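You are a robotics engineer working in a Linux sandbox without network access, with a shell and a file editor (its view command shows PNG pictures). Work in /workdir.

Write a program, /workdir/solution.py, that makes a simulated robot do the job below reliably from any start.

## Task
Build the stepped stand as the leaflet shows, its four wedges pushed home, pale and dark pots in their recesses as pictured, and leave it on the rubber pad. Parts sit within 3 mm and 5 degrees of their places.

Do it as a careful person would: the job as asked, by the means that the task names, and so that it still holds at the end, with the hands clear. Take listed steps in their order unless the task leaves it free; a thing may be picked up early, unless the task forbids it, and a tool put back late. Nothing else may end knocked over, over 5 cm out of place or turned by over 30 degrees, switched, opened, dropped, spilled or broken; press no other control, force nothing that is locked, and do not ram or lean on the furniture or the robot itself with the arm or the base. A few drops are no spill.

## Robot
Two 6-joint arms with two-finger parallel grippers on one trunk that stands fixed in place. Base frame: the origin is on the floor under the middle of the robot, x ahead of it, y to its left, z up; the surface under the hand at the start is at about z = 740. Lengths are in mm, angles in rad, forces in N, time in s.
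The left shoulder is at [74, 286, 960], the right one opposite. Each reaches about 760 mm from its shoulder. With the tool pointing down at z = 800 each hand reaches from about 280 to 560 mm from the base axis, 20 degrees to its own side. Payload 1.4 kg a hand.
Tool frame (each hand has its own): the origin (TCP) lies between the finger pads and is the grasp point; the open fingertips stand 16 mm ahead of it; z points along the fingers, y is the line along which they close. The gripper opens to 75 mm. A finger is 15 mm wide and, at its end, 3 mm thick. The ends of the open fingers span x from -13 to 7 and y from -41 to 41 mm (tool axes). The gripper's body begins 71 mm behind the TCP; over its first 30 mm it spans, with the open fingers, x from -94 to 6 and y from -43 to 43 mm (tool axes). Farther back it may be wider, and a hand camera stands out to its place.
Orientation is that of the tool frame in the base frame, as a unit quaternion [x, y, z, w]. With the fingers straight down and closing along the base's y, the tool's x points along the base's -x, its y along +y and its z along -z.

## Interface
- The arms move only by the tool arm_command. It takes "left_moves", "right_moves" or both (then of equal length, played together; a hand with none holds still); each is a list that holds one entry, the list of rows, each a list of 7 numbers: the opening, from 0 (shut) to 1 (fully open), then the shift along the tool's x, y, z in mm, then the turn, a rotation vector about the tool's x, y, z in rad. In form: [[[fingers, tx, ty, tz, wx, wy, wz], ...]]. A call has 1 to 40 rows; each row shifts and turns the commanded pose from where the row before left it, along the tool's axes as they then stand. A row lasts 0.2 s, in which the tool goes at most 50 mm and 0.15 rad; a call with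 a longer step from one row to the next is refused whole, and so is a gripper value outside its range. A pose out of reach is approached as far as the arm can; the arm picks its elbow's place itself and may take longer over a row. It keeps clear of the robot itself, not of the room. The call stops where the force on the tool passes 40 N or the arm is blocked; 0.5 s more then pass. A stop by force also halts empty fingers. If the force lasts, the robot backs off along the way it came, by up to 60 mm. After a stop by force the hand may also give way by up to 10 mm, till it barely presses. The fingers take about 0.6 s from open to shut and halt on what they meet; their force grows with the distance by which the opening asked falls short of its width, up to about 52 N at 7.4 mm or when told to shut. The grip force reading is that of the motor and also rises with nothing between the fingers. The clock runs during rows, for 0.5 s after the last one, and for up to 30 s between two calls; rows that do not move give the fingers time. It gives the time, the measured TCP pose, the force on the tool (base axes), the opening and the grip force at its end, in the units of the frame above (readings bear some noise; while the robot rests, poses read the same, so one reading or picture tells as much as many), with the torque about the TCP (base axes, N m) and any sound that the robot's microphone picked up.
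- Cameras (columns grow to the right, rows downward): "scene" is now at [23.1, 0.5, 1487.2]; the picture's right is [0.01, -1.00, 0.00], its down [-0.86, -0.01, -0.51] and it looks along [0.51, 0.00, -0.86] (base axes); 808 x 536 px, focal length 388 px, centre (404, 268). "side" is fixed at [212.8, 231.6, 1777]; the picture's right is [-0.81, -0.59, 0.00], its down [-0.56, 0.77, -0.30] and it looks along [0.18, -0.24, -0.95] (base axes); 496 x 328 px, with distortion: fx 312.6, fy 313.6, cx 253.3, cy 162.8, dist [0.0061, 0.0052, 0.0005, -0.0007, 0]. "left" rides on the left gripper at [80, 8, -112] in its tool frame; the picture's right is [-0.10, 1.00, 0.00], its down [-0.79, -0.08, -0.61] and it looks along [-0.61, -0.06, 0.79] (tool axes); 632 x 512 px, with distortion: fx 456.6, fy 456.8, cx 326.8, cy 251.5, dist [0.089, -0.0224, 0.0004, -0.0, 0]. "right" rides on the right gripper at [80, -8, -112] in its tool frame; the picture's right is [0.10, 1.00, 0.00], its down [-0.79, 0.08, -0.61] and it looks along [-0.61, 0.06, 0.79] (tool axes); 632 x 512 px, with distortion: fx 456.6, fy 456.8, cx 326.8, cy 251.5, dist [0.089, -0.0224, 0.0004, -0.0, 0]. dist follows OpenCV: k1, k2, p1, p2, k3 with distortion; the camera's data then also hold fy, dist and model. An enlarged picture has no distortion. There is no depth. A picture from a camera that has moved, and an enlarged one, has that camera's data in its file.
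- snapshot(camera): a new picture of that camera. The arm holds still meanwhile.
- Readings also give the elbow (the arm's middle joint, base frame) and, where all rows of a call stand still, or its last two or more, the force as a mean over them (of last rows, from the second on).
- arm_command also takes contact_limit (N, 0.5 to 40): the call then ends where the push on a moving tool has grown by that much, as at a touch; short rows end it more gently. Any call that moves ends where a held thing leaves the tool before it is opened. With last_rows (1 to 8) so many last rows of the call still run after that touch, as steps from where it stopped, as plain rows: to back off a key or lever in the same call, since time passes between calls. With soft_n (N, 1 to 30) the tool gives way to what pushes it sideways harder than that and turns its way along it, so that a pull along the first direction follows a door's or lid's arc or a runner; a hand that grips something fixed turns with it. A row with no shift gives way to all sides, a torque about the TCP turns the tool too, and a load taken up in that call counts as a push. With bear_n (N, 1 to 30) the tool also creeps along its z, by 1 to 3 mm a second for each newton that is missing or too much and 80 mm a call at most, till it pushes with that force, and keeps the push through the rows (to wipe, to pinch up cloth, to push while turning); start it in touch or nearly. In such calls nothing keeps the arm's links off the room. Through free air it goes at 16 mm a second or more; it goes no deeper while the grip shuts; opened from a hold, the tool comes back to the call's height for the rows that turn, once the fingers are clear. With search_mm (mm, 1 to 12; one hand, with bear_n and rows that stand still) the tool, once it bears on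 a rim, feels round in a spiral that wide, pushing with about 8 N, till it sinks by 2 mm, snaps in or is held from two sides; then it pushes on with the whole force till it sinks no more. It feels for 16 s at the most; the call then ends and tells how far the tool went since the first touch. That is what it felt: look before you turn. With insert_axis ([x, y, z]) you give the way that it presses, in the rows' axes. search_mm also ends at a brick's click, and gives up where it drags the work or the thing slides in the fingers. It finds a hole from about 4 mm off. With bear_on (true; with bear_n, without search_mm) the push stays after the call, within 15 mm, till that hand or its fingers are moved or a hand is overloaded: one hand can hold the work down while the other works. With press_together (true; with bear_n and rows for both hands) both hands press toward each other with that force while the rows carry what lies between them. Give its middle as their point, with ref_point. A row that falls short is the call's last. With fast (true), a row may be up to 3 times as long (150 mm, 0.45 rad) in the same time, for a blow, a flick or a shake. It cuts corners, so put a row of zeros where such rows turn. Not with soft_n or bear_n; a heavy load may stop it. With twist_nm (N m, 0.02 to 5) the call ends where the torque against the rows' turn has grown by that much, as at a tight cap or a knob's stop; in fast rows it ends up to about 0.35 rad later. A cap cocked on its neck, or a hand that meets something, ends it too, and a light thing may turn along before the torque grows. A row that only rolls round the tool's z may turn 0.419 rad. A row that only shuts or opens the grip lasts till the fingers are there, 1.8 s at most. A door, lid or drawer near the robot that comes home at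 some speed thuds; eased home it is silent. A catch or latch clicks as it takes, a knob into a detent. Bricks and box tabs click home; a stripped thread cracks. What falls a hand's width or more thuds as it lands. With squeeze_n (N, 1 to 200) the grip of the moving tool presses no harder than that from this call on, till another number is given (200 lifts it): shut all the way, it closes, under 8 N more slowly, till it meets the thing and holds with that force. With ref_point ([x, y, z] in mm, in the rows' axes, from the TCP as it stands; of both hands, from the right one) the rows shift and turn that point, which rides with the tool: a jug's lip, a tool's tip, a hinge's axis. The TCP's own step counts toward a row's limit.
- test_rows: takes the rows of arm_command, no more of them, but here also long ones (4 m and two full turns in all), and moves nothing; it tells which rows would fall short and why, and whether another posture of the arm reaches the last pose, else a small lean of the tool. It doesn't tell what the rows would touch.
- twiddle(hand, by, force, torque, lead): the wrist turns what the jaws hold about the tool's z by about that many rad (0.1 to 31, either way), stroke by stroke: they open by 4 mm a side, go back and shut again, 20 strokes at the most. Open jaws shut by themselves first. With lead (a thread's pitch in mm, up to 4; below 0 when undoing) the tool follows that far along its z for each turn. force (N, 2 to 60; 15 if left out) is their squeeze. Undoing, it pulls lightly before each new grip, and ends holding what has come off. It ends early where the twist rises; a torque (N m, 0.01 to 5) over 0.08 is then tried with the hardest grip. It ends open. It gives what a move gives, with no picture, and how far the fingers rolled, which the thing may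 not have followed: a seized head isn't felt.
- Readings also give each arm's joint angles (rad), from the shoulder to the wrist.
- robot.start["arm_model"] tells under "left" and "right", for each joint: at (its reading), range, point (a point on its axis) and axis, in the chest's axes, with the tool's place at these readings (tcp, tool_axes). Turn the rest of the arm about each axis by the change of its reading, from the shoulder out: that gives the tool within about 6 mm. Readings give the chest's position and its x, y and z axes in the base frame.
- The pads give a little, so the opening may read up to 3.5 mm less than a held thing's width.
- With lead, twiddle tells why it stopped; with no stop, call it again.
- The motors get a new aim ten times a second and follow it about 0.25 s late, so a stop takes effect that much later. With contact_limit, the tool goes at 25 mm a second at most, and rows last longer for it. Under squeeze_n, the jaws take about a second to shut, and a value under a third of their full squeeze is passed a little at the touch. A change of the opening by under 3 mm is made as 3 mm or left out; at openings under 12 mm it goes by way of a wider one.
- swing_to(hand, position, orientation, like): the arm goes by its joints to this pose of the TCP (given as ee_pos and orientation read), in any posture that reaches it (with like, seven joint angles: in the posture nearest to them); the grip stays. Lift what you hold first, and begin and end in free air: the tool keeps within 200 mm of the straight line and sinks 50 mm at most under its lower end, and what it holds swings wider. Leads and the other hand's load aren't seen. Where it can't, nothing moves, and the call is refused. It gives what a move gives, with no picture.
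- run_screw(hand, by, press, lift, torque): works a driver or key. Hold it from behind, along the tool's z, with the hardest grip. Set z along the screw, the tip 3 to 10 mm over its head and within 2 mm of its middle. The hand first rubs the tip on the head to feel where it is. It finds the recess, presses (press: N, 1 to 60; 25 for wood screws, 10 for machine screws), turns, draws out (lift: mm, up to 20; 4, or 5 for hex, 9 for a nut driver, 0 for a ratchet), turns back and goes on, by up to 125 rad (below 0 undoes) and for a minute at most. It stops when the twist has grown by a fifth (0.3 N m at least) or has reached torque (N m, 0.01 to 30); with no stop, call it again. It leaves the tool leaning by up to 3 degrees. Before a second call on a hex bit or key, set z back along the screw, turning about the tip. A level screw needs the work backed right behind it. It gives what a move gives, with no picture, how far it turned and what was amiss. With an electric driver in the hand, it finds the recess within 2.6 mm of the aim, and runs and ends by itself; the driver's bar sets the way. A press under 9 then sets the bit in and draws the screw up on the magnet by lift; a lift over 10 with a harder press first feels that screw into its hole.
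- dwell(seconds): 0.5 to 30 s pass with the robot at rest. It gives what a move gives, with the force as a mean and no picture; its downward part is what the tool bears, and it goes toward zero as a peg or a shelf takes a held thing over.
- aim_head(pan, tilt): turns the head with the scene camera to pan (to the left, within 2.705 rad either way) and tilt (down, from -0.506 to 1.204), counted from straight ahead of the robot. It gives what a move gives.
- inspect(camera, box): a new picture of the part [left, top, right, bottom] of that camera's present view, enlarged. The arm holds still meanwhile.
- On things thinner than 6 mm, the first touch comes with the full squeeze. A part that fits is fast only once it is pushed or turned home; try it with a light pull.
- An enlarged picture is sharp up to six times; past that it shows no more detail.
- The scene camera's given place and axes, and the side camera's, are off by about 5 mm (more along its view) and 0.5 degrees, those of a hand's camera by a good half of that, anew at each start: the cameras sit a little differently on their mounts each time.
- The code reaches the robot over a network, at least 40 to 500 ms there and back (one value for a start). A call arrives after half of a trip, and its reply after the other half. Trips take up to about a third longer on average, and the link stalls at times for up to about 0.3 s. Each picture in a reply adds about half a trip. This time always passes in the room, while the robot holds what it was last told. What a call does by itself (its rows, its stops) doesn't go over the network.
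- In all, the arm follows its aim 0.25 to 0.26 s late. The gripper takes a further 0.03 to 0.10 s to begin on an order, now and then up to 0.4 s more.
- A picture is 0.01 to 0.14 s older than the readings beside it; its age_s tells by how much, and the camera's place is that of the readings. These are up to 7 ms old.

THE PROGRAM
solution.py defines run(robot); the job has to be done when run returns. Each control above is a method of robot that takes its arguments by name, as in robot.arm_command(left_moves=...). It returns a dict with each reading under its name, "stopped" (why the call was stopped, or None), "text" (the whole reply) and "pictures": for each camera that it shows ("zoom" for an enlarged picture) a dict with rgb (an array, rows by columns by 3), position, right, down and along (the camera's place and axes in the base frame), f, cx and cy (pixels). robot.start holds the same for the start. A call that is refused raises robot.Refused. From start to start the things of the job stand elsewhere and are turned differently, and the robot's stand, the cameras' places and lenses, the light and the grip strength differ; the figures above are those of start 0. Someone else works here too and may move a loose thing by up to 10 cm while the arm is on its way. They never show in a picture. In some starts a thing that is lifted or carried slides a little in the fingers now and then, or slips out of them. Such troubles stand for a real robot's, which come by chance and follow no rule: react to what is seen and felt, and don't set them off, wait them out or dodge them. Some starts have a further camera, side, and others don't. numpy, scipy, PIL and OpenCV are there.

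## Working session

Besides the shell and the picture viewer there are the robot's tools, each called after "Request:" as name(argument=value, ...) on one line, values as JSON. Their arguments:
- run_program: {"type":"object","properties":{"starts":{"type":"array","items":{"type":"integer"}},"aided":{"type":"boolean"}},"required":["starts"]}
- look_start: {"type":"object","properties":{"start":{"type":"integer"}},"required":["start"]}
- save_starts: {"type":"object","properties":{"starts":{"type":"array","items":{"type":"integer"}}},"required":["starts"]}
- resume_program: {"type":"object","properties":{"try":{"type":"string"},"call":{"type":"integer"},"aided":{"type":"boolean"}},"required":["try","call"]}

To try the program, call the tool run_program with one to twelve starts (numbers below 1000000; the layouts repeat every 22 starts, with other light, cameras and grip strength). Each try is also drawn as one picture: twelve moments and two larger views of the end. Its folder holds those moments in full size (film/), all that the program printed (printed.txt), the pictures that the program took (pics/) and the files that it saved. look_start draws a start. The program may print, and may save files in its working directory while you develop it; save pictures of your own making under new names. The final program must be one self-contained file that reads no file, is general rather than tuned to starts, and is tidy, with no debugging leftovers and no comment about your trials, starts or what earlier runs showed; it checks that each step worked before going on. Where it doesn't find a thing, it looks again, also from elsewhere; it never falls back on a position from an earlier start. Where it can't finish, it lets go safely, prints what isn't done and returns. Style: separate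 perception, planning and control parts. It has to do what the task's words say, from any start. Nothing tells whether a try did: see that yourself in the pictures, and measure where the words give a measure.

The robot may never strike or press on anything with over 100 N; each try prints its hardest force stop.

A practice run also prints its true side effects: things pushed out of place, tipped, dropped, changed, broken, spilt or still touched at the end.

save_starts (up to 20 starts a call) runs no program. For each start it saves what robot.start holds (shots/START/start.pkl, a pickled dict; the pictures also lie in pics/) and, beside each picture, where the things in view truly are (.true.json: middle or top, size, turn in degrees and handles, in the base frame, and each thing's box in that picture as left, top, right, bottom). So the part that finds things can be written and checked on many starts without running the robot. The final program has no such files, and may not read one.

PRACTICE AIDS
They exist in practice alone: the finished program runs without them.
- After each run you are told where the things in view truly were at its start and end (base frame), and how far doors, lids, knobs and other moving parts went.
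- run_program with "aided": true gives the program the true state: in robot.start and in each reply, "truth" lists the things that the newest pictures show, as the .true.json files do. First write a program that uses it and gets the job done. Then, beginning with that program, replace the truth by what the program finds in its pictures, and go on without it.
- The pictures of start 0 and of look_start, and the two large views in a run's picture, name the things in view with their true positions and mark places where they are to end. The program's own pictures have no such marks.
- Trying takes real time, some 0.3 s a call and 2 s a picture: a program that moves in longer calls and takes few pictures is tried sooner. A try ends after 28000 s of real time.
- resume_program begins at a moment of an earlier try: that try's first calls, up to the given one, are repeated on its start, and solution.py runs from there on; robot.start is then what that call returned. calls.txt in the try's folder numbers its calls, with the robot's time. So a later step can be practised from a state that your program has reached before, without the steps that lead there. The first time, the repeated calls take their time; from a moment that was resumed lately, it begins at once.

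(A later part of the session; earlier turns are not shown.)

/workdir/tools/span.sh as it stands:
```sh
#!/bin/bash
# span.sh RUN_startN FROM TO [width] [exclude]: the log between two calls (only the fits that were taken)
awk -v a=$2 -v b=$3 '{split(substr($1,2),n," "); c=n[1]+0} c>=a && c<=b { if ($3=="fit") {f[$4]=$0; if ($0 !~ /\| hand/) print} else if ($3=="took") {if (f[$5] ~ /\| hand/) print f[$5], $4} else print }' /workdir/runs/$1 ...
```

```bash
cd /workdir && N=44 tools/span.sh 050_start51 300 402 175 '> (route|choose|stand_up|attempt|review|easiest|fetch)|\] [lr] [0-9]+ at|\] drive |chose|route' | sed -E 's/hand [0-9]+\/[0-9.]+ /h /; s/; board.*//' | tail -36; cat tools/wr.py | head -3; python3 tools/wr.py 050_start51 -10 | cut -c1-170 | head -24
```

```text
[305] drive 6.00 0.47 [-0.5 -0.6 -0 ] [-0 -0.1 -0 ] [-1.3 -2.2 9.7]
[306] r 5 at [328.2 -136.1 819.8] miss [0.4 1.2 -3.5] F [-0.7 -2.5 13.6] o 5.80
[306] drive 9.00 0.91 [-0.5 -1 -0 ] [-0.1 -0.2 0.2] [-0.7 -2.5 13.6]
[307] r 5 at [328.2 -135.8 819.7] miss [0.4 0.9 -3.8] F [-1.3 -2.3 14.7] o 5.80
[307] drive 10 1.11 [-0.4 -1.1 -0 ] [0.3 0.1 0 ] [-1.3 -2.3 14.7]
[308] r 5 at [329.2 -134.5 823.6] miss [-0.7 -1.5 -1.2] F [1.3 0 0.7] o 5.80
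[310] fit 168 347/0.77 839/0.80 | h d[-0.1 0 0.1] [-0.1 -0.1 -0 ]; wedge 94/0.78 d[0.1 0 0 ] [0 -0.2 -0.1]; stand 761/0.87 d[-0 0.3 0 ] [-0 -0 0.1]
[310] driven -3.12 
[311] r 40 at [325.8 -138.9 821.3] miss [3.7 3.7 0.3] F [-1.8 -0.5 3.3] o 5.80
[311] rocked -0.68 [-4.6 -3.9 0 ]
[312] r 6 at [326.9 -138.1 820.8] miss [2.7 2.9 -5.5] F [-1.1 -1.5 6 ] o 5.80
[312] drive 0.00 -0.21 [-3.2 -3 0 ] [0.1 -1.1 0.8] [-1.1 -1.5 6 ]
[313] r 5 at [326.9 -137.6 820.6] miss [2.7 3.2 -3.7] F [-0.6 -1.2 8.1] o 5.80
[313] drive 3.00 0.22 [-3 -3.2 -0 ] [0.5 -0.7 0.5] [-0.6 -1.2 8.1]
[314] r 5 at [327.2 -137.9 820.4] miss [2.1 3.6 -3.9] F [-0.6 -1.2 9.9] o 5.80
[314] drive 6.00 0.51 [-2.5 -4 -0 ] [0.4 -0.4 0.3] [-0.6 -1.2 9.9]
[315] r 5 at [327.3 -137.8 819.6] miss [1.9 3.6 -3.3] F [-1.3 -1.5 13.8] o 5.80
[315] drive 9.00 1.41 [-2.3 -4.5 -0 ] [0.5 -0.2 0.3] [-1.3 -1.5 13.8]
[316] r 5 at [326.9 -138 818.8] miss [2.4 4 -3.3] F [-1.7 -1.7 18.8] o 5.80
[316] drive 13.50 2.32 [-2.9 -5.2 -0 ] [0.3 -0.3 0.1] [-1.7 -1.7 18.8]
[317] r 5 at [327.4 -138 819 ] miss [1.9 3.7 -4.2] F [-3.4 -2.4 19.8] o 5.80
[317] drive 14.50 2.16 [-2.1 -5.1 -0 ] [0.1 0 0.1] [-3.4 -2.4 19.8]
[318] r 5 at [329.5 -134.8 822.7] miss [-0.1 -0.4 -0 ] F [0.4 -0.3 0.8] o 5.80
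[320] fit 170 362/0.74 838/0.81 | h d[-0.2 0.1 -0.7] [-0.1 -0 0.1]; wedge 103/0.77 d[0.6 0.1 0.2] [0 -0.9 -0.1]; stand 786/0.85 d[0.1 -0.1 0 ] [-0 0 -0]
[320] driven again -3.14 [-0.5 1 0 ] 
[321] r 40 at [327.2 -139.1 816.9] miss [2.6 3.9 4.7] F [0.2 0.2 -0.7] o 5.80
[321] rocked 3.88 [-3.2 -5 -0 ]
[322] r 6 at [329.8 -136.7 813.7] miss [0.3 1 -0.1] F [0.4 -0.3 0.2] o 5.80
[322] drive 0.00 6.96 [-0.4 -1.1 -0 ] [0.1 -0.2 0 ] [0.4 -0.3 0.2]
[323] r 6 at [330 -136 813.7] miss [0.1 0.3 -0 ] F [0.1 0.1 0.5] o 5.80
[323] drive 0.00 6.99 [-0.2 -0.4 -0 ] [0.2 -0.1 -0.1] [0.1 0.1 0.5]
[324] r 5 at [325.1 -141 808 ] miss [5 5.7 5.8] F [-0.3 0.6 0.1] o 5.80
[324] drive 3.00 13.20 [-5.7 -7.8 -0 ] [1.9 -0.9 0.6] [-0.3 0.6 0.1]
[325] r 5 at [323.9 -141 807.8] miss [5.9 4.8 5.7] F [-0.7 0.7 -0.1] o 5.80
[325] drive 3.00 13.28 [-6.9 -7.2 -0 ] [1.3 -0.7 -0.2] [-0.7 0.7 -0.1]
[326] r 5 at [318.4 -148.6 802.2] miss [11 12.4 11.3] F [0.4 1 -0.8] o 5.80
import pickle,sys,re,numpy as np
run=sys.argv[1]; key=sys.argv[2]
log=open('/workdir/runs/%s/log.txt'%run).read()
302 line  [0.3 1.2 0. ] -2.45 | x-0.7 out100.0 deep-2 tilt5 yaw-2 | s z772 t0 yaw1.0 | b t90 z847
310 driv  -3.12  | x0.3 out100.0 deep-2 tilt5 yaw-2 | s z772 t0 yaw1.0 | b t89 z847
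320 driv  again -3.14 [-0.5 1. 0. ]  | x0.2 out103.0 deep-2 tilt4 yaw-2 | s z772 t0 yaw1.0 | b t90 z846
336 driv  again 37.06 [-18.6 -28.1 -0. ]  | x10.1 out134.7 deep38 tilt4 yaw+3 | s z772 t0 yaw-6.0 | b t90 z846
352 line  [-0.4 -0.7 0. ] -0.87 | x24.5 out109.0 deep-1 tilt3 yaw+5 | s z772 t0 yaw-6.0 | b t89 z847
366 driv  36.83  | x5.3 out136.2 deep37 tilt8 yaw+3 | s z772 t0 yaw-6.0 | b t90 z846
371 line  [ 0.3 -0.2 -0. ] -2.44 | x24.6 out110.0 deep-1 tilt4 yaw+5 | s z772 t0 yaw-6.0 | b t89 z847
385 driv  31.91  | x24.4 out108.0 deep32 tilt5 yaw+5 | s z772 t0 yaw-6.0 | b t90 z846
395 driv  32.31 [-2.9 0.4 -0. ]  | x22.3 out107.3 deep32 tilt6 yaw+5 | s z772 t0 yaw-6.0 | b t90 z846
400 left  wedge True 34.34 [ 3.2 1.5 -16.2] | x22.2 out107.1 deep34 tilt5 yaw+6 | s z772 t0 yaw-7.0 | b t90 z846
```

```bash
cd /workdir && wc -l src/*.py && ls && ls runs 2>/dev/null | tail -5
```

```text
    75 src/a_geom.py
   150 src/b_kin.py
   214 src/c_shapes.py
   280 src/d_vision.py
    61 src/e_find.py
   227 src/f_eyes.py
   158 src/g_plan.py
   202 src/h_arm.py
   324 src/i_hands.py
   843 src/j_job.py
  2534 total
exp
old
pics
runs
shots
solution.py
src
start0
tools
050_start56
050_start57
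050_start67
050_start70
050_start81
```

```bash
cd /workdir && cat src/j_job.py
```

```text
# ---------------------------------------------------------------- the job

WORK_AREA = (-175, -450), (420, 460)
SCOOP = 12.0


def board_grasps():
    return [Grasp((x, 0, 88), X, 12, lean, merit=-0.15 * abs(lean - 30) - 0.2 * abs(x - 28), spare=18)
            for x in (18, 28, 38) for lean in range(15, 60, 5)]


def stretcher_grasps():
    return [Grasp((0, y, -4.5), -Y, 32, lean, tip, merit=-0.15 * abs(lean - 30) - 0.1 * abs(y) - 1.5 * abs(tip))
            for y in (0, 15, 30) for lean in range(15, 50, 5) for tip in (0, 3, 6, 9)]


def wedge_grasps():
    """The hand leans to the wedge's -x side and has its camera there."""
    return [Grasp((-2.2, 0, 30), X, 7, lean, merit=-0.1 * abs(lean - 30), spare=12) for lean in range(8, 58, 2)]


def blind_wedge_grasps():
    """The hand stands almost upright, with its camera on the wedge's +x side."""
    return [Grasp((0, 0, 30), -X, 7, lean, merit=-0.3 * abs(lean + 8), spare=12) for lean in range(-20, 0, 2)]


def shelf_grasps():
    return [Grasp((0, y, 1.5), -Y, 58, lean, tip, merit=-0.15 * abs(lean - 30) - 0.12 * abs(y - 5) - 1.5 * abs(tip))
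            for y in (-10, 0, 10, 35) for lean in range(15, 50, 5) for tip in (0, 3, 6)]


def sign_grasps(side):
    return [Grasp((0, side * y, 27), -side * Y, 6, lean, side * tip, spare=16,
                  merit=-0.15 * abs(lean - 30) - 0.05 * abs(y - 20) - 1.5 * abs(tip))
            for y in (0, 20, 40, 60) for lean in range(15, 65, 5) for tip in (0, 3, 6, 9)]


@functools.cache
def pot_grasps():
    """Round the whole pot or, where there is no room for that, by one wall."""
    leans = range(-15, 70, 5)
    return [Grasp((0, 0, 34), X, 46, lean, 0, -0.15 * abs(lean - 25) - 0.4 * (abs(turn) + abs(18 - spare)), spare, 0, turn)
            for lean in leans for turn, spare in ((0, 18), (0, 12), (12, 20), (-12, 20), (22, 24), (-22, 24))] \
        + [Grasp((2, side * 20.6, 39), X, 4, lean, 0, -18 - 0.15 * abs(lean - 20) - 0.3 * abs(turn), 15, side * -6.2, turn)
           for lean in leans for side in (1, -1) for turn in (0, 13, -13, 25, -25)]


def lying(shape):
    """The pose of a pot or a wedge that lies on its side on the plane z = 0, with its top towards +x."""
    R = rot(Y * math.radians(83.8)) if shape is POT else rot(Y * math.pi / 2) @ rot(Z * math.pi / 2)
    return pose(-Z * (shape.solids @ R[2]).min(), R)


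@functools.cache
def fallen_grasps(shape):
    """Across a pot or a wedge that lies on its side, the fingers slanting towards its foot by as much as need be; or
    along the wedge."""
    frame, slants = inv(lying(shape)), range(-48, 75, 6)
    if shape is POT:
        return [Grasp((37, 0, 14), sense * X, 46, -sense * slant, 0, -0.1 * abs(slant - 45) - 0.4 * abs(turn), 16, 0, turn, frame)
                for sense in (1, -1) for slant in slants for turn in (0, 14, -14, 26, -26)]
    return [Grasp((29, 0, 1.2), sense * X, 18, -sense * slant, 0, -0.1 * abs(slant - 45) - 0.4 * abs(turn), 13, 0, turn, frame)
            for sense in (1, -1) for slant in slants for turn in (0, 18, -18)] \
        + [Grasp((20, 0, 1.2), sense * Y, 40, lean, merit=-10, spare=12, frame=frame) for sense in (1, -1) for lean in range(-12, 50, 6)]


def rim_grasps():
    """The far rim of a shelf's recess."""
    return [Grasp((24.5, y, RECESS_Z + 0.7), -Y, 9, lean, merit=-0.2 * lean, spare=11)
            for y in (RECESS_Y, -RECESS_Y) for lean in range(5, 40, 5)]


def rakes(shape):
    """The open fingertips behind a flat part, just over the table."""
    height = shape.high[2] - shape.low[2]
    return [Grasp((shape.high[0] + 10 + height * math.tan(math.radians(lean)), 0, shape.low[2] + 3), X, 60, lean,
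                  merit=-0.2 * lean) for lean in range(20, 70, 5)]


def in_mortise(x, depth, up, droop):
    """A stretcher's pose in the first board's frame: so deep in a mortise, so far over its floor, its far end drooping."""
    return pose((x, 6, MORTISE_Z - 7 + up), rot(X * -math.radians(droop))) @ pose((0, TENON_END - depth, 6))


def standing(T):
    """The nearest pose that is upright on the pad."""
    return pose((*T[:2, 3], PAD_Z), rot(Z * yaw_of(T)))


def above(spot):
    """The poses of a part on its way down to a spot."""
    return [shifted(spot, Z * up) for up in (2, 25)]


def resting_poses(shape):
    """How a part may rest on the table, and the turns about the vertical that tell those poses apart."""
    upright, half = pose(Z * (TABLE_Z - shape.low[2])), 180 // len(shape.symmetries)
    if shape in (POT, WEDGE):
        return [(upright, range(-half, half, 5)), (shifted(lying(shape), Z * TABLE_Z), range(-180, 180, 5))]
    return [(upright, range(-half, half, 2))]


class Job:
    def __init__(self, robot):
        self.rig, self.world = Rig(robot), World()
        self.eyes = Eyes(self.rig, self.world)
        self.hands = Hands(self.rig, self.world, self.eyes)
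        self.left, self.right = self.rig.arms
        self.used, self.boards, self.frame, self.pale, self.stand = [], [], [], [], None

    # -- finding things

    def outlooks(self, low, high):
        """Views of a rectangle of the table: the scene camera's, then, while a free hand goes from place to place over
        it, the scene camera's again and that hand's."""
        hands, eyes = self.hands, self.eyes
        yield eyes.tiles(low, high)
        for y, x in itertools.product(*(np.linspace(a, b, 2 * math.ceil((b - a) / 330) + 1)[1::2]
                                        for a, b in zip(low[::-1], high[::-1]))):
            arm = self.left if y > 0 else self.right
            poses = [hand_pose((np.clip(x - back, 240, 440), y, 1010), X, lean) for back, lean in ((60, -15), (140, 0), (220, 10))]
            poses = [T for T in poses if not arm.held and hands.planner(arm).ease([T])]
            if poses:
                hands.travel(arm, poses[0])
                yield eyes.tiles(low, high)
                if eyes.look(arm):
                    yield [eyes.hand_view(arm)]

    def seek(self, low, high, search):
        """Searches a rectangle from more and more places until the search, given the views, tells of success."""
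        found = any(search(views) for views in self.outlooks(low, high))
        self.make_way()
        return found

    def make_way(self):
        for arm in self.rig.arms:
            if not arm.held:
                self.hands.park(arm)

    def around(self, low, high):
        """A rectangle given from the pad's middle."""
        return self.world.pad.T[:2, 3] + low, self.world.pad.T[:2, 3] + high

    def start_up(self):
        """Takes the arms out of sight, finds the pad and sets up the hands' cameras."""
        eyes, world = self.eyes, self.world
        for arm, y in ((self.left, 400), (self.right, -360)):
            above = [shifted(arm.tool.T, Z * up) for up in (50, 25, 0)]
            arm.glide([next((T for T in above if arm.slack(T) > 0.06), above[-1])])
            arm.swing(hand_pose((300, y, 1015), X, 15))
        for y in (-50, 60, -160):
            eyes.face((380, y))
            pads = eyes.search([eyes.wide], (150, -350), (650, 250), "pad", PAD, pose(Z * PAD_Z), range(-20, 21), least=0.5)
            if pads:
                break
        else:
            raise Trouble("the pad is not to be seen")
        world.set_pad(pads[0].T)
        for arm in self.rig.arms:
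            pictures = []
            arm.glide([hand_pose((400, 330 if arm.sign > 0 else world.pad.T[1, 3] - 300, 1050), X, 62)])
            for opening in (75, 41, 14):
                arm.set_fingers(opening)
                pictures.append((self.rig.picture(arm.side), arm.opening))
            eyes.calibrate_hand(arm, pictures)
            arm.glide([self.hands.rest_pose(arm)])
        eyes.face(world.pad.T[:2, 3])
        eyes.calibrate_head([eyes.wide, eyes.scene_view(corners_of([world.pad]))])

    def survey(self):
        """Finds the kit on the table."""
        eyes, world = self.eyes, self.world
        low, high = self.around(*WORK_AREA)
        near = range(-12, 13, 2)
        kit = (("board", BOARD, 2, pose(Z * 745), near, 0.4), ("shelf", SHELF, 3, *resting_poses(SHELF)[0], 0.65),
               ("stretcher", STRETCHER, 2, *resting_poses(STRETCHER)[0], 0.65), ("pot", POT, 6, *resting_poses(POT)[0], 0.65))

        def search(views):
            first = not world.parts
            for name, shape, count, rest, turns, least in kit:
                world.parts += eyes.search(views, low, high, name, shape, rest, turns, count - len(world.of(shape)), least=least)
            if first:
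                eyes.calibrate_head(views)
            if len(world.of(BOARD)) == 2 and not world.of(RACK):
                self.boards = sorted(world.of(BOARD), key=lambda b: -b.T[1, 3])
                rack = Body("rack", RACK, shifted(between(*(b.T for b in self.boards), 0.5), -5 * Z), doubt=ON_TABLE)
                world.fixtures.append(rack)
                eyes.fit(views, [rack, *self.boards], [rack, *self.boards]).keep()
            if not world.of(SIGN):
                self.find_sign(views)
            if not world.of(LEAFLET):
                world.fixtures += eyes.search(views, *self.around((150, -300), (400, 300)), "leaflet", LEAFLET,
                                              pose(Z * TABLE_Z), range(-20, 21), least=0.4)
            return world.of(SIGN) and all(len(world.of(shape)) == count for _, shape, count, *_ in kit)

        if not self.seek(low, high, search):
            raise Trouble("not all of the kit is to be seen")
        self.stand = Body("stand", None, world.pad.T @ pose((-10, -14, 0)))

    def find_sign(self, views):
        """The sign is as green as the table; its holder's front rib shows where it stands."""
        for rib in self.eyes.search(views, *self.around((130, -250), (340, 250)), "rib", SIGN_RIB, pose(Z * TABLE_Z),
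                                    range(-20, 21, 2), 3, least=0.4):
            holder = Body("sign holder", SIGN_HOLDER, rib.T, doubt=ON_TABLE)
            sign = Body("sign", SIGN, pose(Z * 5), holder, spread((0.4, 6, 0.05), (0.05, 1, 0.3)))
            fit = self.eyes.fit(views, [holder, sign], [holder, sign])
            if self.eyes.confirms(fit, sign, 0.65):
                fit.keep()
                sign.attach(None)
                self.world.fixtures.append(holder)
                self.world.parts.append(sign)
                return

    def warm_up(self):
        """Lets each hand see the table from a few sides, which tells its arm's errors."""
        pad = self.world.pad
        for arm, looks in ((self.left, (((-20, 220, 130), X, 10), ((20, 200, 110), -Y, 25))),
                           (self.right, (((0, -130, 250), X, 15), ((0, -80, 200), X, 30)))):
            for point, front, lean in looks:
                self.hands.travel(arm, hand_pose(pad.at(point), front, lean))
                self.eyes.look(arm)
            if arm is self.left:
                self.hands.park(arm)

    def loose(self, *shapes):
        return [b for shape in shapes for b in self.world.of(shape) if b not in self.used]

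    def review(self, *shapes):
        """Makes sure that loose parts of some kinds have stayed where they were."""
        parts = [b for b in self.loose(*shapes) if not b.parent]
        if parts:
            view = self.eyes.scene_view(corners_of(parts))
            for part in parts:
                if self.eyes.misses(view, part):
                    raise Lost(part)

    def find(self, part):
        """Searches for a part where it was, round there, then all over the table; tells whether it was found."""
        eyes, world = self.eyes, self.world
        part.doubt, part.surprise = resting_doubt(part.T), along(spread((4, 12, 0.1), (0.1, 0.1, 4)), part.T)
        if eyes.check([part], least=0.65):
            return True

        def search(views):
            beds = [world.pad] + world.flat_parts()
            bodies = [body for rest, turns in resting_poses(part.shape)
                      for body in eyes.search(views, low, high, part.name, part.shape, rest, turns, least=0.7, beds=beds)]
            if bodies:
                body = max(bodies, key=lambda body: eyes.fit(views, [body], [body]).support()[1])
                part.parent, part.local, part.doubt = None, body.T, body.doubt
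            return bool(bodies)

        world.parts.remove(part)
        table, reach = self.around(*WORK_AREA), 130 + part.shape.high.max()
        low, high = np.clip([part.T[:2, 3] - reach, part.T[:2, 3] + reach], *table)
        try:
            if not self.seek(low, high, search):
                low, high = table
                return self.seek(low, high, search)
            return True
        finally:
            world.parts.append(part)

    def attempt(self, step, *arguments):
        """Does a step; after a mishap, finds what went astray or backs off, and does it again."""
        mishap = None
        for _ in range(5):
            try:
                if mishap:
                    self.recover(mishap)
                return step(*arguments)
            except Trouble as trouble:
                self.note("TROUBLE", trouble, *([P6(trouble.part.T), TRUE(trouble.part.name)] if isinstance(trouble, Lost) else []))
                mishap = trouble
        raise mishap

    def recover(self, mishap):
        part = mishap.part if isinstance(mishap, Lost) else None
        for arm in self.rig.arms:
            if part and arm.held is part:
                self.hands.forget(arm)
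        if self.world.pad:
            for arm in self.rig.arms:
                if not (arm.held and arm.held.shape is BOARD):
                    self.hands.withdraw(arm)
            self.make_way()
        if self.frame and self.frame[0].parent is self.stand:
            self.watch()
        if part and not self.find(part):
            raise Lost(part)
        self.note("found", part and P6(part.T))
        for part in self.loose(POT, WEDGE):
            if not part.parent:
                self.stand_up(part)

    # -- getting hold of parts

    def fetch(self, arm, parts, grasps, later, ignore=(), doubt=ON_TABLE):
        """Picks up one of some like parts with a grasp that suits its later poses; where there is no such grasp, first
        moves the part to where there is."""
        hands = self.hands
        if arm.held:
            return arm.held
        part = self.easiest(arm, [part for part in parts if part.parent] or parts, grasps, later, ignore)
        for _ in range(3):
            grasp = part is not self.right.held and hands.choose(arm, part, grasps, later, ignore)
            if grasp:
                hands.take(arm, part, grasp, doubt)
                hands.lift(arm, 25)
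                return part
            if part.shape in (STRETCHER, SHELF):
                self.shift(arm, part, grasps, later)
            else:
                self.pass_on(arm, part, grasps, later, ignore, doubt)
        raise Trouble("the %s can't be taken" % part.name)

    def shift(self, arm, part, grasps, later):
< truncated lines 320-539 >
... second.at(edges))[:, 1]

        self.hold(self.right, self.boards[0])
        self.hold(arm, second, [self.stand.T @ pose(Y * BOARD_Y), second.T @ pose(Z * 6, rot(X * -math.radians(SCOOP)))])
        self.raise_tenons()
        arm.bear()
        arm.glide([shifted(arm.tool.T, Z * 8)], 0.3)
        for reach in (1.9, 1.9, 1.2, 2.6, 1.9, 1.2, 2.6):
            hands.bring(arm, place(-5, -3.5, SCOOP), edge, 2.0)
            self.measure_tenons(arm)
            for _ in range(5):
                hands.bring(arm, place(reach, -3.5, SCOOP), edge, 0.7)
                self.measure_tenons(arm)
                miss = apply(inv(place(reach, -3.5, SCOOP)), second.at(edge)) - edge
                self.note("reach", depths(), miss)
                if np.abs(depths() - reach).max() < 0.8 and np.abs(miss).max() < 1.6:
                    break
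            frame = level()
            arm.glide([hands.tool_for(arm, place(*stage, frame)) for stage in
                       ((reach, 3.5, SCOOP), (5, 3.5, SCOOP / 2), (10, 2.5, 0), (16, 1.5, -1))], 0.1)
            self.measure_tenons(arm, 0.5)
            self.note("scooped", depths(), arm.force, TRUE("stretcher"), TRUE("board"))
            if depths().min() > 8:
                return
            arm.glide([hands.tool_for(arm, place(-6, 1.5, 0, frame))], 0.15)
            for part, x in zip(self.frame[2:], MORTISE_X):
                part.local = in_mortise(x, TENON, 0, DROOP)
        raise Trouble("the second board does not go onto the tenons")

    def close_frame(self):
        hands, left, right = self.hands, self.left, self.right
        first, second, *stretchers = self.frame
        left.glide([shifted(left.tool.T, -10 * first.T[:3, 1])], 0.15)
        upright = standing(first.T)
        right.glide([hands.tool_for(right, shifted(upright, -4 * Z))], 0.15)
        for part, x in zip(stretchers, MORTISE_X):
            part.local = in_mortise(x, TENON, 0, -0.5)
        for beyond in (3, 7, 11, 15, 19):
            left.glide([hands.tool_for(left, upright @ pose((0, 2 * BOARD_Y - beyond, 1.5)))], 0.15)
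            self.measure_tenons(left, 0.5)
            spans = apply(inv(first.T) @ second.T, [(x, 0, MORTISE_Z) for x in MORTISE_X])[:, 1]
            self.note("spans", beyond, spans, P6(inv(first.T) @ second.T), left.force)
            if beyond > 7 and spans.max() < 2 * BOARD_Y + 0.7:
                break
        if spans.max() > 2 * BOARD_Y + 3:
            raise Trouble("the frame does not close")
        middle = between(first.T, second.T, 0.5)
        hands.let_go(left)
        hands.let_go(right)
        hands.park(left)
        hands.park(right)
        self.stand.T = standing(middle)
        self.watch()

    def slacken(self, amount=0.3):
        """Allows for the stand having been nudged, and for the play of its joints."""
        plays = [spread((1, 1, 0.01), (0.01, 0.01, 0.5))] + [spread((0.3, 1, 0.1), (0.5, 0.02, 0.5))] * 2 \
            + [spread((0.4, 1, 0.1), (0.02, 1, 0.3))] * 2
        for body, play in zip([self.stand, *self.frame], plays):
            body.doubt, body.surprise = amount ** 2 * play, 9 * play
        return [self.stand, *self.frame]

    def watch(self):
        """Measures the frame afresh, and then what lies across it, beginning from the parts' due places."""
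        places = [-Y * BOARD_Y, Y * BOARD_Y] + [(x, 0, MORTISE_Z - 1) for x in MORTISE_X]
        for part, place in zip(self.frame, places):
            part.parent, part.local = self.stand, pose(place)
        view = self.eyes.scene_view(corners_of(self.frame))
        for amount in (2.0, 0.5):
            fit = self.eyes.fit([view], self.frame, self.slacken(amount))
            fit.keep()
        self.note("watch", P6(self.stand.T), *["%s %.2f" % (P6(part.local), fit.support(part)[1]) for part in self.boards])
        across = [part for part in self.used if part.shape in (SHELF, SIGN)]
        for part, x, z in zip(across, (*STEP_X, POST_X), (*STEP_Z, SLOT_Z - NOTCH_DEPTH)):
            part.T, part.doubt = self.bridge(x, z, (0, 0)), spread((0.6, 0.6, 0.1), (0.05, 0.2, 0.3))
        if across:
            self.eyes.fit([view], across, across).keep()

    # -- the wedges

    def find_wedges(self):
        eyes, world = self.eyes, self.world
        low, high = self.around((-170, -450), (380, -120))
        self.review(POT)

        def search(views):
            for holder in eyes.search(views, low, high, "wedge holder", WEDGE_HOLDER, pose(Z * TABLE_Z), range(-12, 13, 2)):
                wedges = [Body("wedge", WEDGE, holder.T @ pose((0, y, 5)), doubt=spread((1, 0.5, 0.05), 1))
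                          for y in (51, 17, -17, -51)]
                fit = eyes.fit(views, [holder, *wedges], wedges)
                if sum(eyes.confirms(fit, wedge) for wedge in wedges) >= 2:
                    fit.keep()
                    world.fixtures.append(holder)
                    world.parts += wedges
                    return True

        if not self.seek(low, high, search):
            raise Trouble("the wedges are not to be seen")

    def wedge_joints(self, side, index):
        """The mouth of a slot and the rest of it. A wedge starts close to the board and goes on along the slot's outer
        end, clear of the mortise's floor."""
        stretcher = self.frame[2 + index]

        def path(depth):
            tilt = np.interp(depth, (3, 8, 13, 17), (4.7, 4.0, 4.0, WEDGE_TAPER))
            out = SLOT_END - 6 - max(depth, 0) * math.tan(math.radians(tilt + WEDGE_TAPER)) - np.interp(depth, (3, 8), (2.6, 0))
            R = rot(X * -side * math.radians(tilt)) @ np.array([-side * Y, side * X, Z]).T
            return stretcher.T @ pose((0, side * out, 6 - depth), R)

        across, along = stretcher.T[:3, :2].T
        mouth = Joint(path, 6, across, (0.7, 2.2), push=(10, 10), rock=(3, 0), lee=-side * along, enough=2, tight=True)
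        rest = Joint(path, WEDGE_HOME, across, mouth.play, push=(12, 12), aside=side * along, enough=1.8, tight=True)
        return mouth, rest

    def wedge(self, side, index):
        hands, stretcher, arm = self.hands, self.frame[2 + index], self.left if side > 0 else self.right
        self.make_way()
        self.review(POT)
        self.watch()
        mouth, joint = self.wedge_joints(side, index)

        def hover():
            return shifted(joint.path(-14), 5 * joint.aside)

        def measure():
            hands.measure(arm, self.slacken(), apply(joint.path(0), 2 * WEDGE.corners))

        part = max(self.loose(WEDGE), key=lambda b: (bool(b.parent), b.T[1, 3]))
        started = part.parent is self.stand
        if started:
            part.T = joint.path(joint.depth(part))
            hands.take(arm, part, arm.grasp, spread(0.7, (0.5, 2, 0.5)))
        else:
            face = apply(inv(stretcher.T), self.boards[side > 0].at((MORTISE_X[index], side * 6, MORTISE_Z + 7)))[1]
            home = shifted(joint.path(WEDGE_HOME), max(0, abs(face) - BOARD_Y - 6) * joint.aside)
            self.fetch(arm, [part], blind_wedge_grasps() if (side, index) == (-1, 1) else wedge_grasps(), [hover(), home],
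                       self.world.of(WEDGE_HOLDER) + [stretcher], spread((1, 1, 0.1), 1.5))
            hands.carry(arm, hover, measure)
        try:
            if not started:
                hands.insert(arm, mouth, measure)
            for vigour, lack in ((1.0, 0.3), (1.4, 0.8), (1.8, 1.8), (2.2, 0)):
                hands.drive(arm, joint, vigour=vigour)
                measure()
                self.note("driven", joint.depth(part), joint.miss(part), TRUE(part.name))
                if joint.depth(part) > WEDGE_HOME - lack:
                    break
        except Trouble:
            if not mouth.holds(part):    # once the slot holds the wedge, drawing it out would lift the frame
                raise
        self.leave(arm, joint, self.stand, joint.depth(part), Z * 25 + Y * side * 10)

    # -- shelves, sign and pots

    def bridge(self, x, z, depths, side=0):
        """The pose of a part that lies across the boards, so far under the same point of each. It is true to the board on
        one side, or midway."""
        ends = np.array([board.at((x, 0, z)) - Z * depth for board, depth in zip(self.boards, depths)])
        across = unit(ends[1] - ends[0])
        ahead = unit(np.cross(across, Z))
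        spare = (ends[1] - ends[0]) / 2 - BOARD_Y * across
        return pose(ends.mean(0) + side * spare, np.array([ahead, across, np.cross(ahead, across)]).T)

    def end_joints(self, x, z, play, rock=None, enough=1.5):
        """A part goes onto one board and then draws that along till it fits the other, as the two may lean."""
        across = self.stand.T[:3, 1]
        return (Joint(lambda depth: self.bridge(x, z, (depth - 9, depth), 1), 5.5, across, play, Y * BOARD_Y, push=(0, 0),
                      rock=rock, enough=2),
                Joint(lambda depth: self.bridge(x, z, (depth, max(depth, 5.5)), -1), 10, across, play, -Y * BOARD_Y,
                      rock=rock, enough=enough))

    def leave(self, arm, joint, bearer, depth=None, way=Z * HOVER):
        """Lets a part go, at home or at the given depth, and makes sure that it sits in its joint."""
        part = arm.held
        self.hands.let_go(arm, bearer, way)
        part.T = joint.path(joint.home if depth is None else depth)
        part.doubt, part.surprise = spread(1, 0.7), spread(3, 4)
        seen = self.eyes.look(arm, [part, *self.slacken()[:1]], [], corners_of([part]), [part], 0.25)
        self.note("left", part.name, bool(seen), joint.depth(part), P6(inv(joint.path(joint.home)) @ part.T), TRUE(part.name))
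        if not seen and self.eyes.misses(self.eyes.scene_view(corners_of([part])), part, 0.3):
            part.attach(None)
            raise Lost(part)
        if not joint.seats(part):
            raise Trouble("the %s does not sit in its place" % part.name)
        self.used.append(part)

    def shelf(self, level):
        hands, arm, x, z = self.hands, self.left, STEP_X[level], STEP_Z[level] + 10
        if level == 0:
            self.make_way()
            self.watch()
        self.review(SHELF)
        first, second = self.end_joints(x, z, (0.9, 3.0), rock=(2.8, 0.7))

        def hover():
            return self.bridge(x - 6, z, (-14, -10))

        def measure():
            hands.measure(arm, self.slacken()[:3], corners_of([arm.held]))

        self.fetch(arm, self.loose(SHELF), shelf_grasps(), [hover(), first.path(-5), second.path(10)])
        hands.carry(arm, hover, measure)
        hands.insert(arm, first, measure)
        hands.insert(arm, second, measure)
        self.leave(arm, second, self.stand)

    def sign(self):
        hands, part = self.hands, self.world.of(SIGN)[0]
        self.make_way()
        self.watch()
        forks = Joint(lambda depth: self.bridge(POST_X, SLOT_Z + 22, (depth, depth)), 16, self.stand.T[:3, 0], (1.5, 4),
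                      push=(0, 0), enough=4)
        first, second = self.end_joints(POST_X, SLOT_Z, (1.0, 3), enough=2)

        def measure():
            hands.measure(arm, self.slacken()[:3], corners_of([part]))

        def fitness(arm):
            grasp = hands.choose(arm, part, sign_grasps(arm.sign), later)
            return grasp.merit + 2 * arm.sign if grasp else -np.inf

        later = [forks.path(-12), first.path(-5), second.path(NOTCH_DEPTH)]
        arm = next((arm for arm in self.rig.arms if arm.held), None) or max(self.rig.arms, key=fitness)
        self.fetch(arm, [part], sign_grasps(arm.sign), later, doubt=spread((1, 3, 0.1), (0.1, 2, 0.5)))
        hands.carry(arm, lambda: forks.path(-12), measure)
        for joint in (forks, first, second):
            hands.insert(arm, joint, measure)
        self.leave(arm, second, self.stand)
        hands.park(arm)

    def sort_pots(self):
        self.review(POT)
        pots = self.world.of(POT)
        view = self.eyes.scene_view(corners_of(pots))
        pots.sort(key=lambda part: self.eyes.shade(view, part))
        self.note("shades", *[self.eyes.shade(view, part) for part in pots])
        self.pale = pots[3:]

    def pot(self, level, side):
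        hands, arm = self.hands, self.right
        shelf = sorted(self.world.of(SHELF), key=lambda b: b.T[2, 3])[level]
        joint = Joint(lambda depth: shelf.T @ pose((0, side * RECESS_Y, 10 - depth)), 4.5, self.stand.T[:3, 1], (1.6, 2.4),
                      push=(0, 1), rock=(2.5, 2.5), enough=0.8)
        later = [joint.path(-10), joint.path(joint.home)]

        def measure():
            hands.measure(arm, self.slacken()[:1])

        self.make_way()
        self.watch()
        self.review(POT)
        self.fetch(arm, [b for b in self.loose(POT) if (b in self.pale) == (PALE_SIDE[level] == side)], pot_grasps(), later)
        hands.carry(arm, lambda: joint.path(-12) @ pose(-4 * X), measure)
        hands.insert(arm, joint, measure)
        self.leave(arm, joint, shelf)

    def inspect(self):
        """Looks the finished stand over."""
        self.make_way()
        self.watch()
        view = self.eyes.scene_view(corners_of(self.frame + self.used))
        amiss = [part.name for part in self.used if self.eyes.misses(view, part, 0.3)]
        if amiss:
            raise Trouble("not to be seen in place: " + ", ".join(amiss))

    def note(self, *values):
        pass

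    # -- the whole

    def steps(self):
        """The steps in the leaflet's order, each after the name of what it does."""
        return [("finding the kit", step) for step in (self.start_up, self.survey, self.warm_up)] \
            + [("the first board", self.first_board)] \
            + [("the stretchers", self.stretcher, x) for x in MORTISE_X[::-1]] \
            + [("the second board", step) for step in (self.second_board, self.thread_on, self.close_frame)] \
            + [("the wedges", self.find_wedges)] \
            + [("the wedges", self.wedge, side, index) for index in (0, 1) for side in (-1, 1)] \
            + [("the shelves", self.shelf, level) for level in range(3)] \
            + [("the sign", self.sign), ("the pots", self.sort_pots)] \
            + [("the pots", self.pot, level, side) for level in range(3) for side in (1, -1)] \
            + [("the last check", self.inspect)]

    def give_up(self, reason, undone):
        print("Stopped: %s. Not done: %s." % (reason, ", ".join(dict.fromkeys(undone))))
        for arm in self.rig.arms:
            with contextlib.suppress(Trouble):
                if arm.held:
                    self.hands.lay_aside(arm)
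                if self.world.pad:
                    self.hands.park(arm)

    def run(self, first=0):
        steps = self.steps()
        for self.done, (_, *step) in list(enumerate(steps))[first:]:
            try:
                self.attempt(*step)
            except Trouble as trouble:
                return self.give_up(trouble, [name for name, *_ in steps[self.done:]])
        print("The stand is built.")


def run(robot):
    Job(robot).run()
```

```bash
cd /workdir && sed -n 318,542p src/j_job.py
```

```text
    def shift(self, arm, part, grasps, later):
        """Rakes a flat part nearer, or drags a shelf away from the trunk, to where the hand can span it."""
        hands, start = self.hands, part.T if part.T[0, 0] > 0 else part.T @ part.shape.symmetries[1]
        for way in sorted([*range(-200, -10, 10), *range(20, 80, 10)], key=abs):
            goal = start @ pose(X * (way + math.copysign(12, way)))
            part.T = start @ pose(X * way)
            fits = self.room_at(part, goal, 4) and hands.choose(arm, part, grasps, later)
            part.T = start
            means = rakes(part.shape) if way < 0 else rim_grasps() * (part.shape is SHELF)
            grasp = fits and hands.choose(arm, part, means, [shifted(goal, 3 * Z)], turnable=False)
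            if grasp:
                return hands.slide(arm, part, grasp, goal, pinch=way > 0)
        raise Trouble("the %s is out of reach" % part.name)

    def room_at(self, part, T, room):
        others = [b for b in self.world.things() + self.world.fences[:1] if b is not part and b.shape is not TABLE]
        return Obstacles(others).clearance([(part.shape, T, 0)], room) >= room

    def easiest(self, arm, parts, grasps, later, ignore):
        """Of like parts, the one that is best taken next."""
        def rank(part):
            grasp = self.hands.choose(arm, part, grasps, later, ignore)
            if grasp:
                return grasp.merit
            return -60 if self.hands.choose(arm, part, grasps, (), ignore) else -100 - part.T[0, 3]

        return max(parts, key=rank) if len(parts) > 1 else parts[0]

    def free_places(self, part, side=-1):
        """Where there is room on the table at one side of the pad, the nearest place first."""
        places = [self.world.pad.T @ pose((x, side * y, TABLE_Z - PAD_Z))
                  for x in range(-100, 240, 30) for y in range(190, 400, 30)]
        places = [T for T in places if self.room_at(part, T, 22)]
        return sorted(places, key=lambda T: np.linalg.norm(T[:3, 3] - part.T[:3, 3]))

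    def spots(self, part, taker):
        """Where a part may be set down for a new grip."""
        if part.shape is not WEDGE:
            return self.free_places(part)
        spots = [self.frame[2 + index].T @ pose((0, y, 6), rot(Z * math.radians(turn)))
                 for index, y, turn in ((1, 0, 0), (0, 0, 90), (0, 40, -30), (0, 0, 0))]
        return spots[taker is self.right:]

    def choose_at(self, spot, arm, part, *needs):
        """The grasp that a hand would choose if a part were at a spot."""
        holder, start, part.parent, part.local = part.parent, part.local, None, spot
        grasp = self.hands.choose(arm, part, *needs)
        part.parent, part.local = holder, start
        return grasp

    def nearer_arms(self, part):
        return self.rig.arms[::1 if part.T[1, 3] > self.world.pad.T[1, 3] + 60 else -1]

    def pass_on(self, taker, part, grasps, later, ignore, doubt):
        """Sets a part down where a hand can take it the way it is needed."""
        hands = self.hands
        giver = self.right if self.right.held else self.nearer_arms(part)[0]
        self.make_way()
        for spot in self.spots(part, taker):
            second = self.choose_at(spot, taker, part, grasps, later, ignore)
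            if second and giver.held:
                first = hands.planner(giver, ignore).ease([hands.tool_for(giver, T) for T in above(spot)])
            else:
                first = second and hands.choose(giver, part, wedge_grasps() if part.shape is WEDGE else grasps,
                                                above(spot), ignore)
            if first:
                break
        else:
            raise Trouble("the %s can't be brought to its place" % part.name)
        if not giver.held:
            hands.take(giver, part, first, doubt)
            hands.lift(giver, 25)
        hands.set_down(giver, spot)
        hands.park(giver)
        if not self.find(part):
            raise Lost(part)

    def ways_up(self, part):
        """Each hand, grasp and spot for standing a fallen part up; then those for laying it where that can be done."""
        grasps, usual = fallen_grasps(part.shape), pot_grasps() if part.shape is POT else wedge_grasps()
        turns = [pose(R=rot(Z * k * math.pi / 6)) for k in range(12)]

        def stands(start, means, place):
            spots = (place @ turn for turn in turns)
            ways = ((self.choose_at(start, arm, part, means, above(spot)), spot) for spot in spots)
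            return next(((grasp, spot) for grasp, spot in ways if grasp and self.choose_at(spot, arm, part, usual)), None)

        for at_once, arm in itertools.product((True, False), self.nearer_arms(part)):
            means = [grasp for grasp in grasps if self.hands.choose(arm, part, [grasp])]
            tops = [b.T @ pose(Z * b.shape.high[2]) for b in self.world.of(RACK) + self.frame[2:] if part.shape is WEDGE]
            for place in (tops[1:] + self.free_places(part, arm.sign)[::2] + tops[:1]) * bool(means):
                if at_once:
                    way = stands(part.T, means, place)
                    if way:
                        yield arm, self.hands.choose(arm, part, [way[0]], above(way[1])), way[1]
                    continue
                for spot in (place @ turn @ lying(part.shape) for turn in turns[3:10]):
                    grasp = self.hands.choose(arm, part, means, above(spot))
                    if grasp and stands(spot, grasps, place):
                        yield arm, grasp, spot

    def stand_up(self, part):
        for _ in range(3):
            if not fallen(part.T):
                return
            for arm, grasp, spot in itertools.islice(self.ways_up(part), 1):
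                self.hands.take(arm, part, grasp, resting_doubt(part.T))
                self.hands.lift(arm, 25)
                self.hands.set_down(arm, spot)
                self.hands.park(arm)
        raise Trouble("the %s can't be stood up" % part.name)

    # -- the frame

    def stand_board(self, arm, board, T):
        hands = self.hands
        if arm.held is not board:
            self.hold(arm, board, [T], spread((2, 1, 0.1), (2, 0.1, 0.5)))
            hands.lift(arm, 30)
        hands.carry(arm, lambda: shifted(T, Z * 14), lambda: hands.measure(arm, scene=board.at(BOARD.corners)))
        hands.bring(arm, shifted(T, Z * 3))
        arm.load = None
        arm.glide([hands.tool_for(arm, shifted(T, -Z * 3))], 0.1)

    def hold(self, arm, board, later=(), doubt=spread((1, 1, 0.2), (1.5, 0.1, 0.5))):
        """Gets hold of a board where it stands."""
        if arm.held is not board:
            grasp = self.hands.choose(arm, board, board_grasps(), later)
            if not grasp:
                raise Trouble("a board can't be taken")
            self.hands.take(arm, board, grasp, doubt)

    def first_board(self):
        self.stand_board(self.right, self.boards[0], self.stand.T @ pose(-Y * BOARD_Y))

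    def stretcher(self, x):
        hands, arm, board = self.hands, self.left, self.boards[0]
        tip = -Y * TENON_END

        def place(depth, up=1.0, droop=3.0):
            return board.T @ in_mortise(x, depth, up, droop)

        def measure():
            board.doubt, board.surprise = spread(0.3, 0.15), spread(1.5, 0.7)
            hands.measure(arm, [board], corners_of([board, part]))

        self.hold(self.right, board)
        later = [place(-20, 0), place(TENON, 0)]
        self.review(STRETCHER)
        part = self.fetch(arm, self.loose(STRETCHER), stretcher_grasps(), later)
        hands.carry(arm, lambda: place(-20, 4), measure)
        joint = Joint(place, 16, Z, (1.1, 2.4), tip, -board.T[:3, 1], push=(3, 3), enough=2)
        hands.insert(arm, joint, measure)
        for beyond in (3, 7, 12):
            arm.glide([hands.tool_for(arm, place(TENON + beyond, 0.3))], 0.15)
            measure()
            self.note("home", joint.depth(part), arm.force)
            if joint.depth(part) > TENON - 1.5:
                break
        arm.glide([hands.tool_for(arm, place(TENON + 2, 0, DROOP))], 0.15)
        measure()
        self.note("lowered", apply(inv(board.T), part.at(tip)), arm.force)
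        hands.let_go(arm)
        self.used.append(part)

    def second_board(self):
        if self.right.held is self.boards[0]:
            self.hands.let_go(self.right)
        self.hands.park(self.left)
        self.stand_board(self.right, self.boards[1], self.stand.T @ pose(Y * (TENON_END + 15)))
        self.hands.let_go(self.right)
        self.frame = [*self.boards, *sorted(self.world.of(STRETCHER), key=lambda b: b.T[0, 3])]

    def measure_tenons(self, arm, loose=0.15):
        """Finds the stretchers that hang in the first board; loose is how far they may have been raised, in degrees."""
        first, second, *stretchers = self.frame
        first.doubt, first.surprise = hinged(spread((0.3, 0.3, 0.1), (0.3, 0.05, 0.2)), -6 * Y), spread(1.5, 1)
        for part in stretchers:
            part.doubt = hinged(spread((0.2, 0.4, 0.05), (loose, 0.05, 0.2)), -Y * BOARD_Y)
            part.surprise = hinged(spread((0.6, 2, 0.1), (2 * loose, 0.1, 1.2)), -Y * BOARD_Y)
        free = [first, *stretchers] + [second] * (arm.held is second)
        if not self.eyes.look(arm, free, stretchers, corners_of(stretchers + [second])):
            raise Trouble("the stretchers can't be made out")

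    def tenon_ends(self):
        return np.array([part.at((0, TENON_END, -6)) for part in self.frame[2:]])

    def raise_tenons(self):
        """Tilts the first board back until the stretchers' free ends are higher than the second board's mortises."""
        hands, arm, (first, _, *stretchers) = self.hands, self.right, self.frame
        for part, x in zip(stretchers, MORTISE_X):
            part.parent, part.local = first, in_mortise(x, TENON, 0, DROOP)
        upright, tilt = standing(first.T), 5.0
        for _ in range(6):
            T = turned(upright, upright[:3, 0] * math.radians(tilt), apply(upright, -6 * Y))
            arm.glide([hands.tool_for(arm, shifted(T, -4 * Z))], 0.15)
            self.measure_tenons(arm)
            short = PAD_Z + 31 - self.tenon_ends()[:, 2].mean()
            self.note("tilt", tilt, P6(first.T), short, *[P6(p.local) for p in stretchers], TRUE("stretcher"))
            if short < 1.5:
                return
            tilt += min(4.5, short / 3.3)
        raise Trouble("the stretchers' ends don't rise")

    def thread_on(self):
        """The second board leans back, reaches under the tenons' ends with its mortises' lower edges, scoops them up
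        and straightens over them."""
        hands, arm, second = self.hands, self.left, self.boards[1]
        edges = np.array([(x, -6, MORTISE_Z - 7) for x in MORTISE_X])
        edge = edges.mean(0)

        def level():
            ends = self.tenon_ends()
            along = unit((ends[1] - ends[0]) * (1, 1, 0))
            return pose(ends.mean(0), np.array([along, np.cross(Z, along), Z]).T)

        def place(depth, up, lean, frame=None):
            return (level() if frame is None else frame) @ pose((0, -depth, up), rot(X * -math.radians(lean))) @ pose(-edge)

        def depths():
            return -apply(inv(level()), second.at(edges))[:, 1]

        self.hold(self.right, self.boards[0])
        self.hold(arm, second, [self.stand.T @ pose(Y * BOARD_Y), second.T @ pose(Z * 6, rot(X * -math.radians(SCOOP)))])
```

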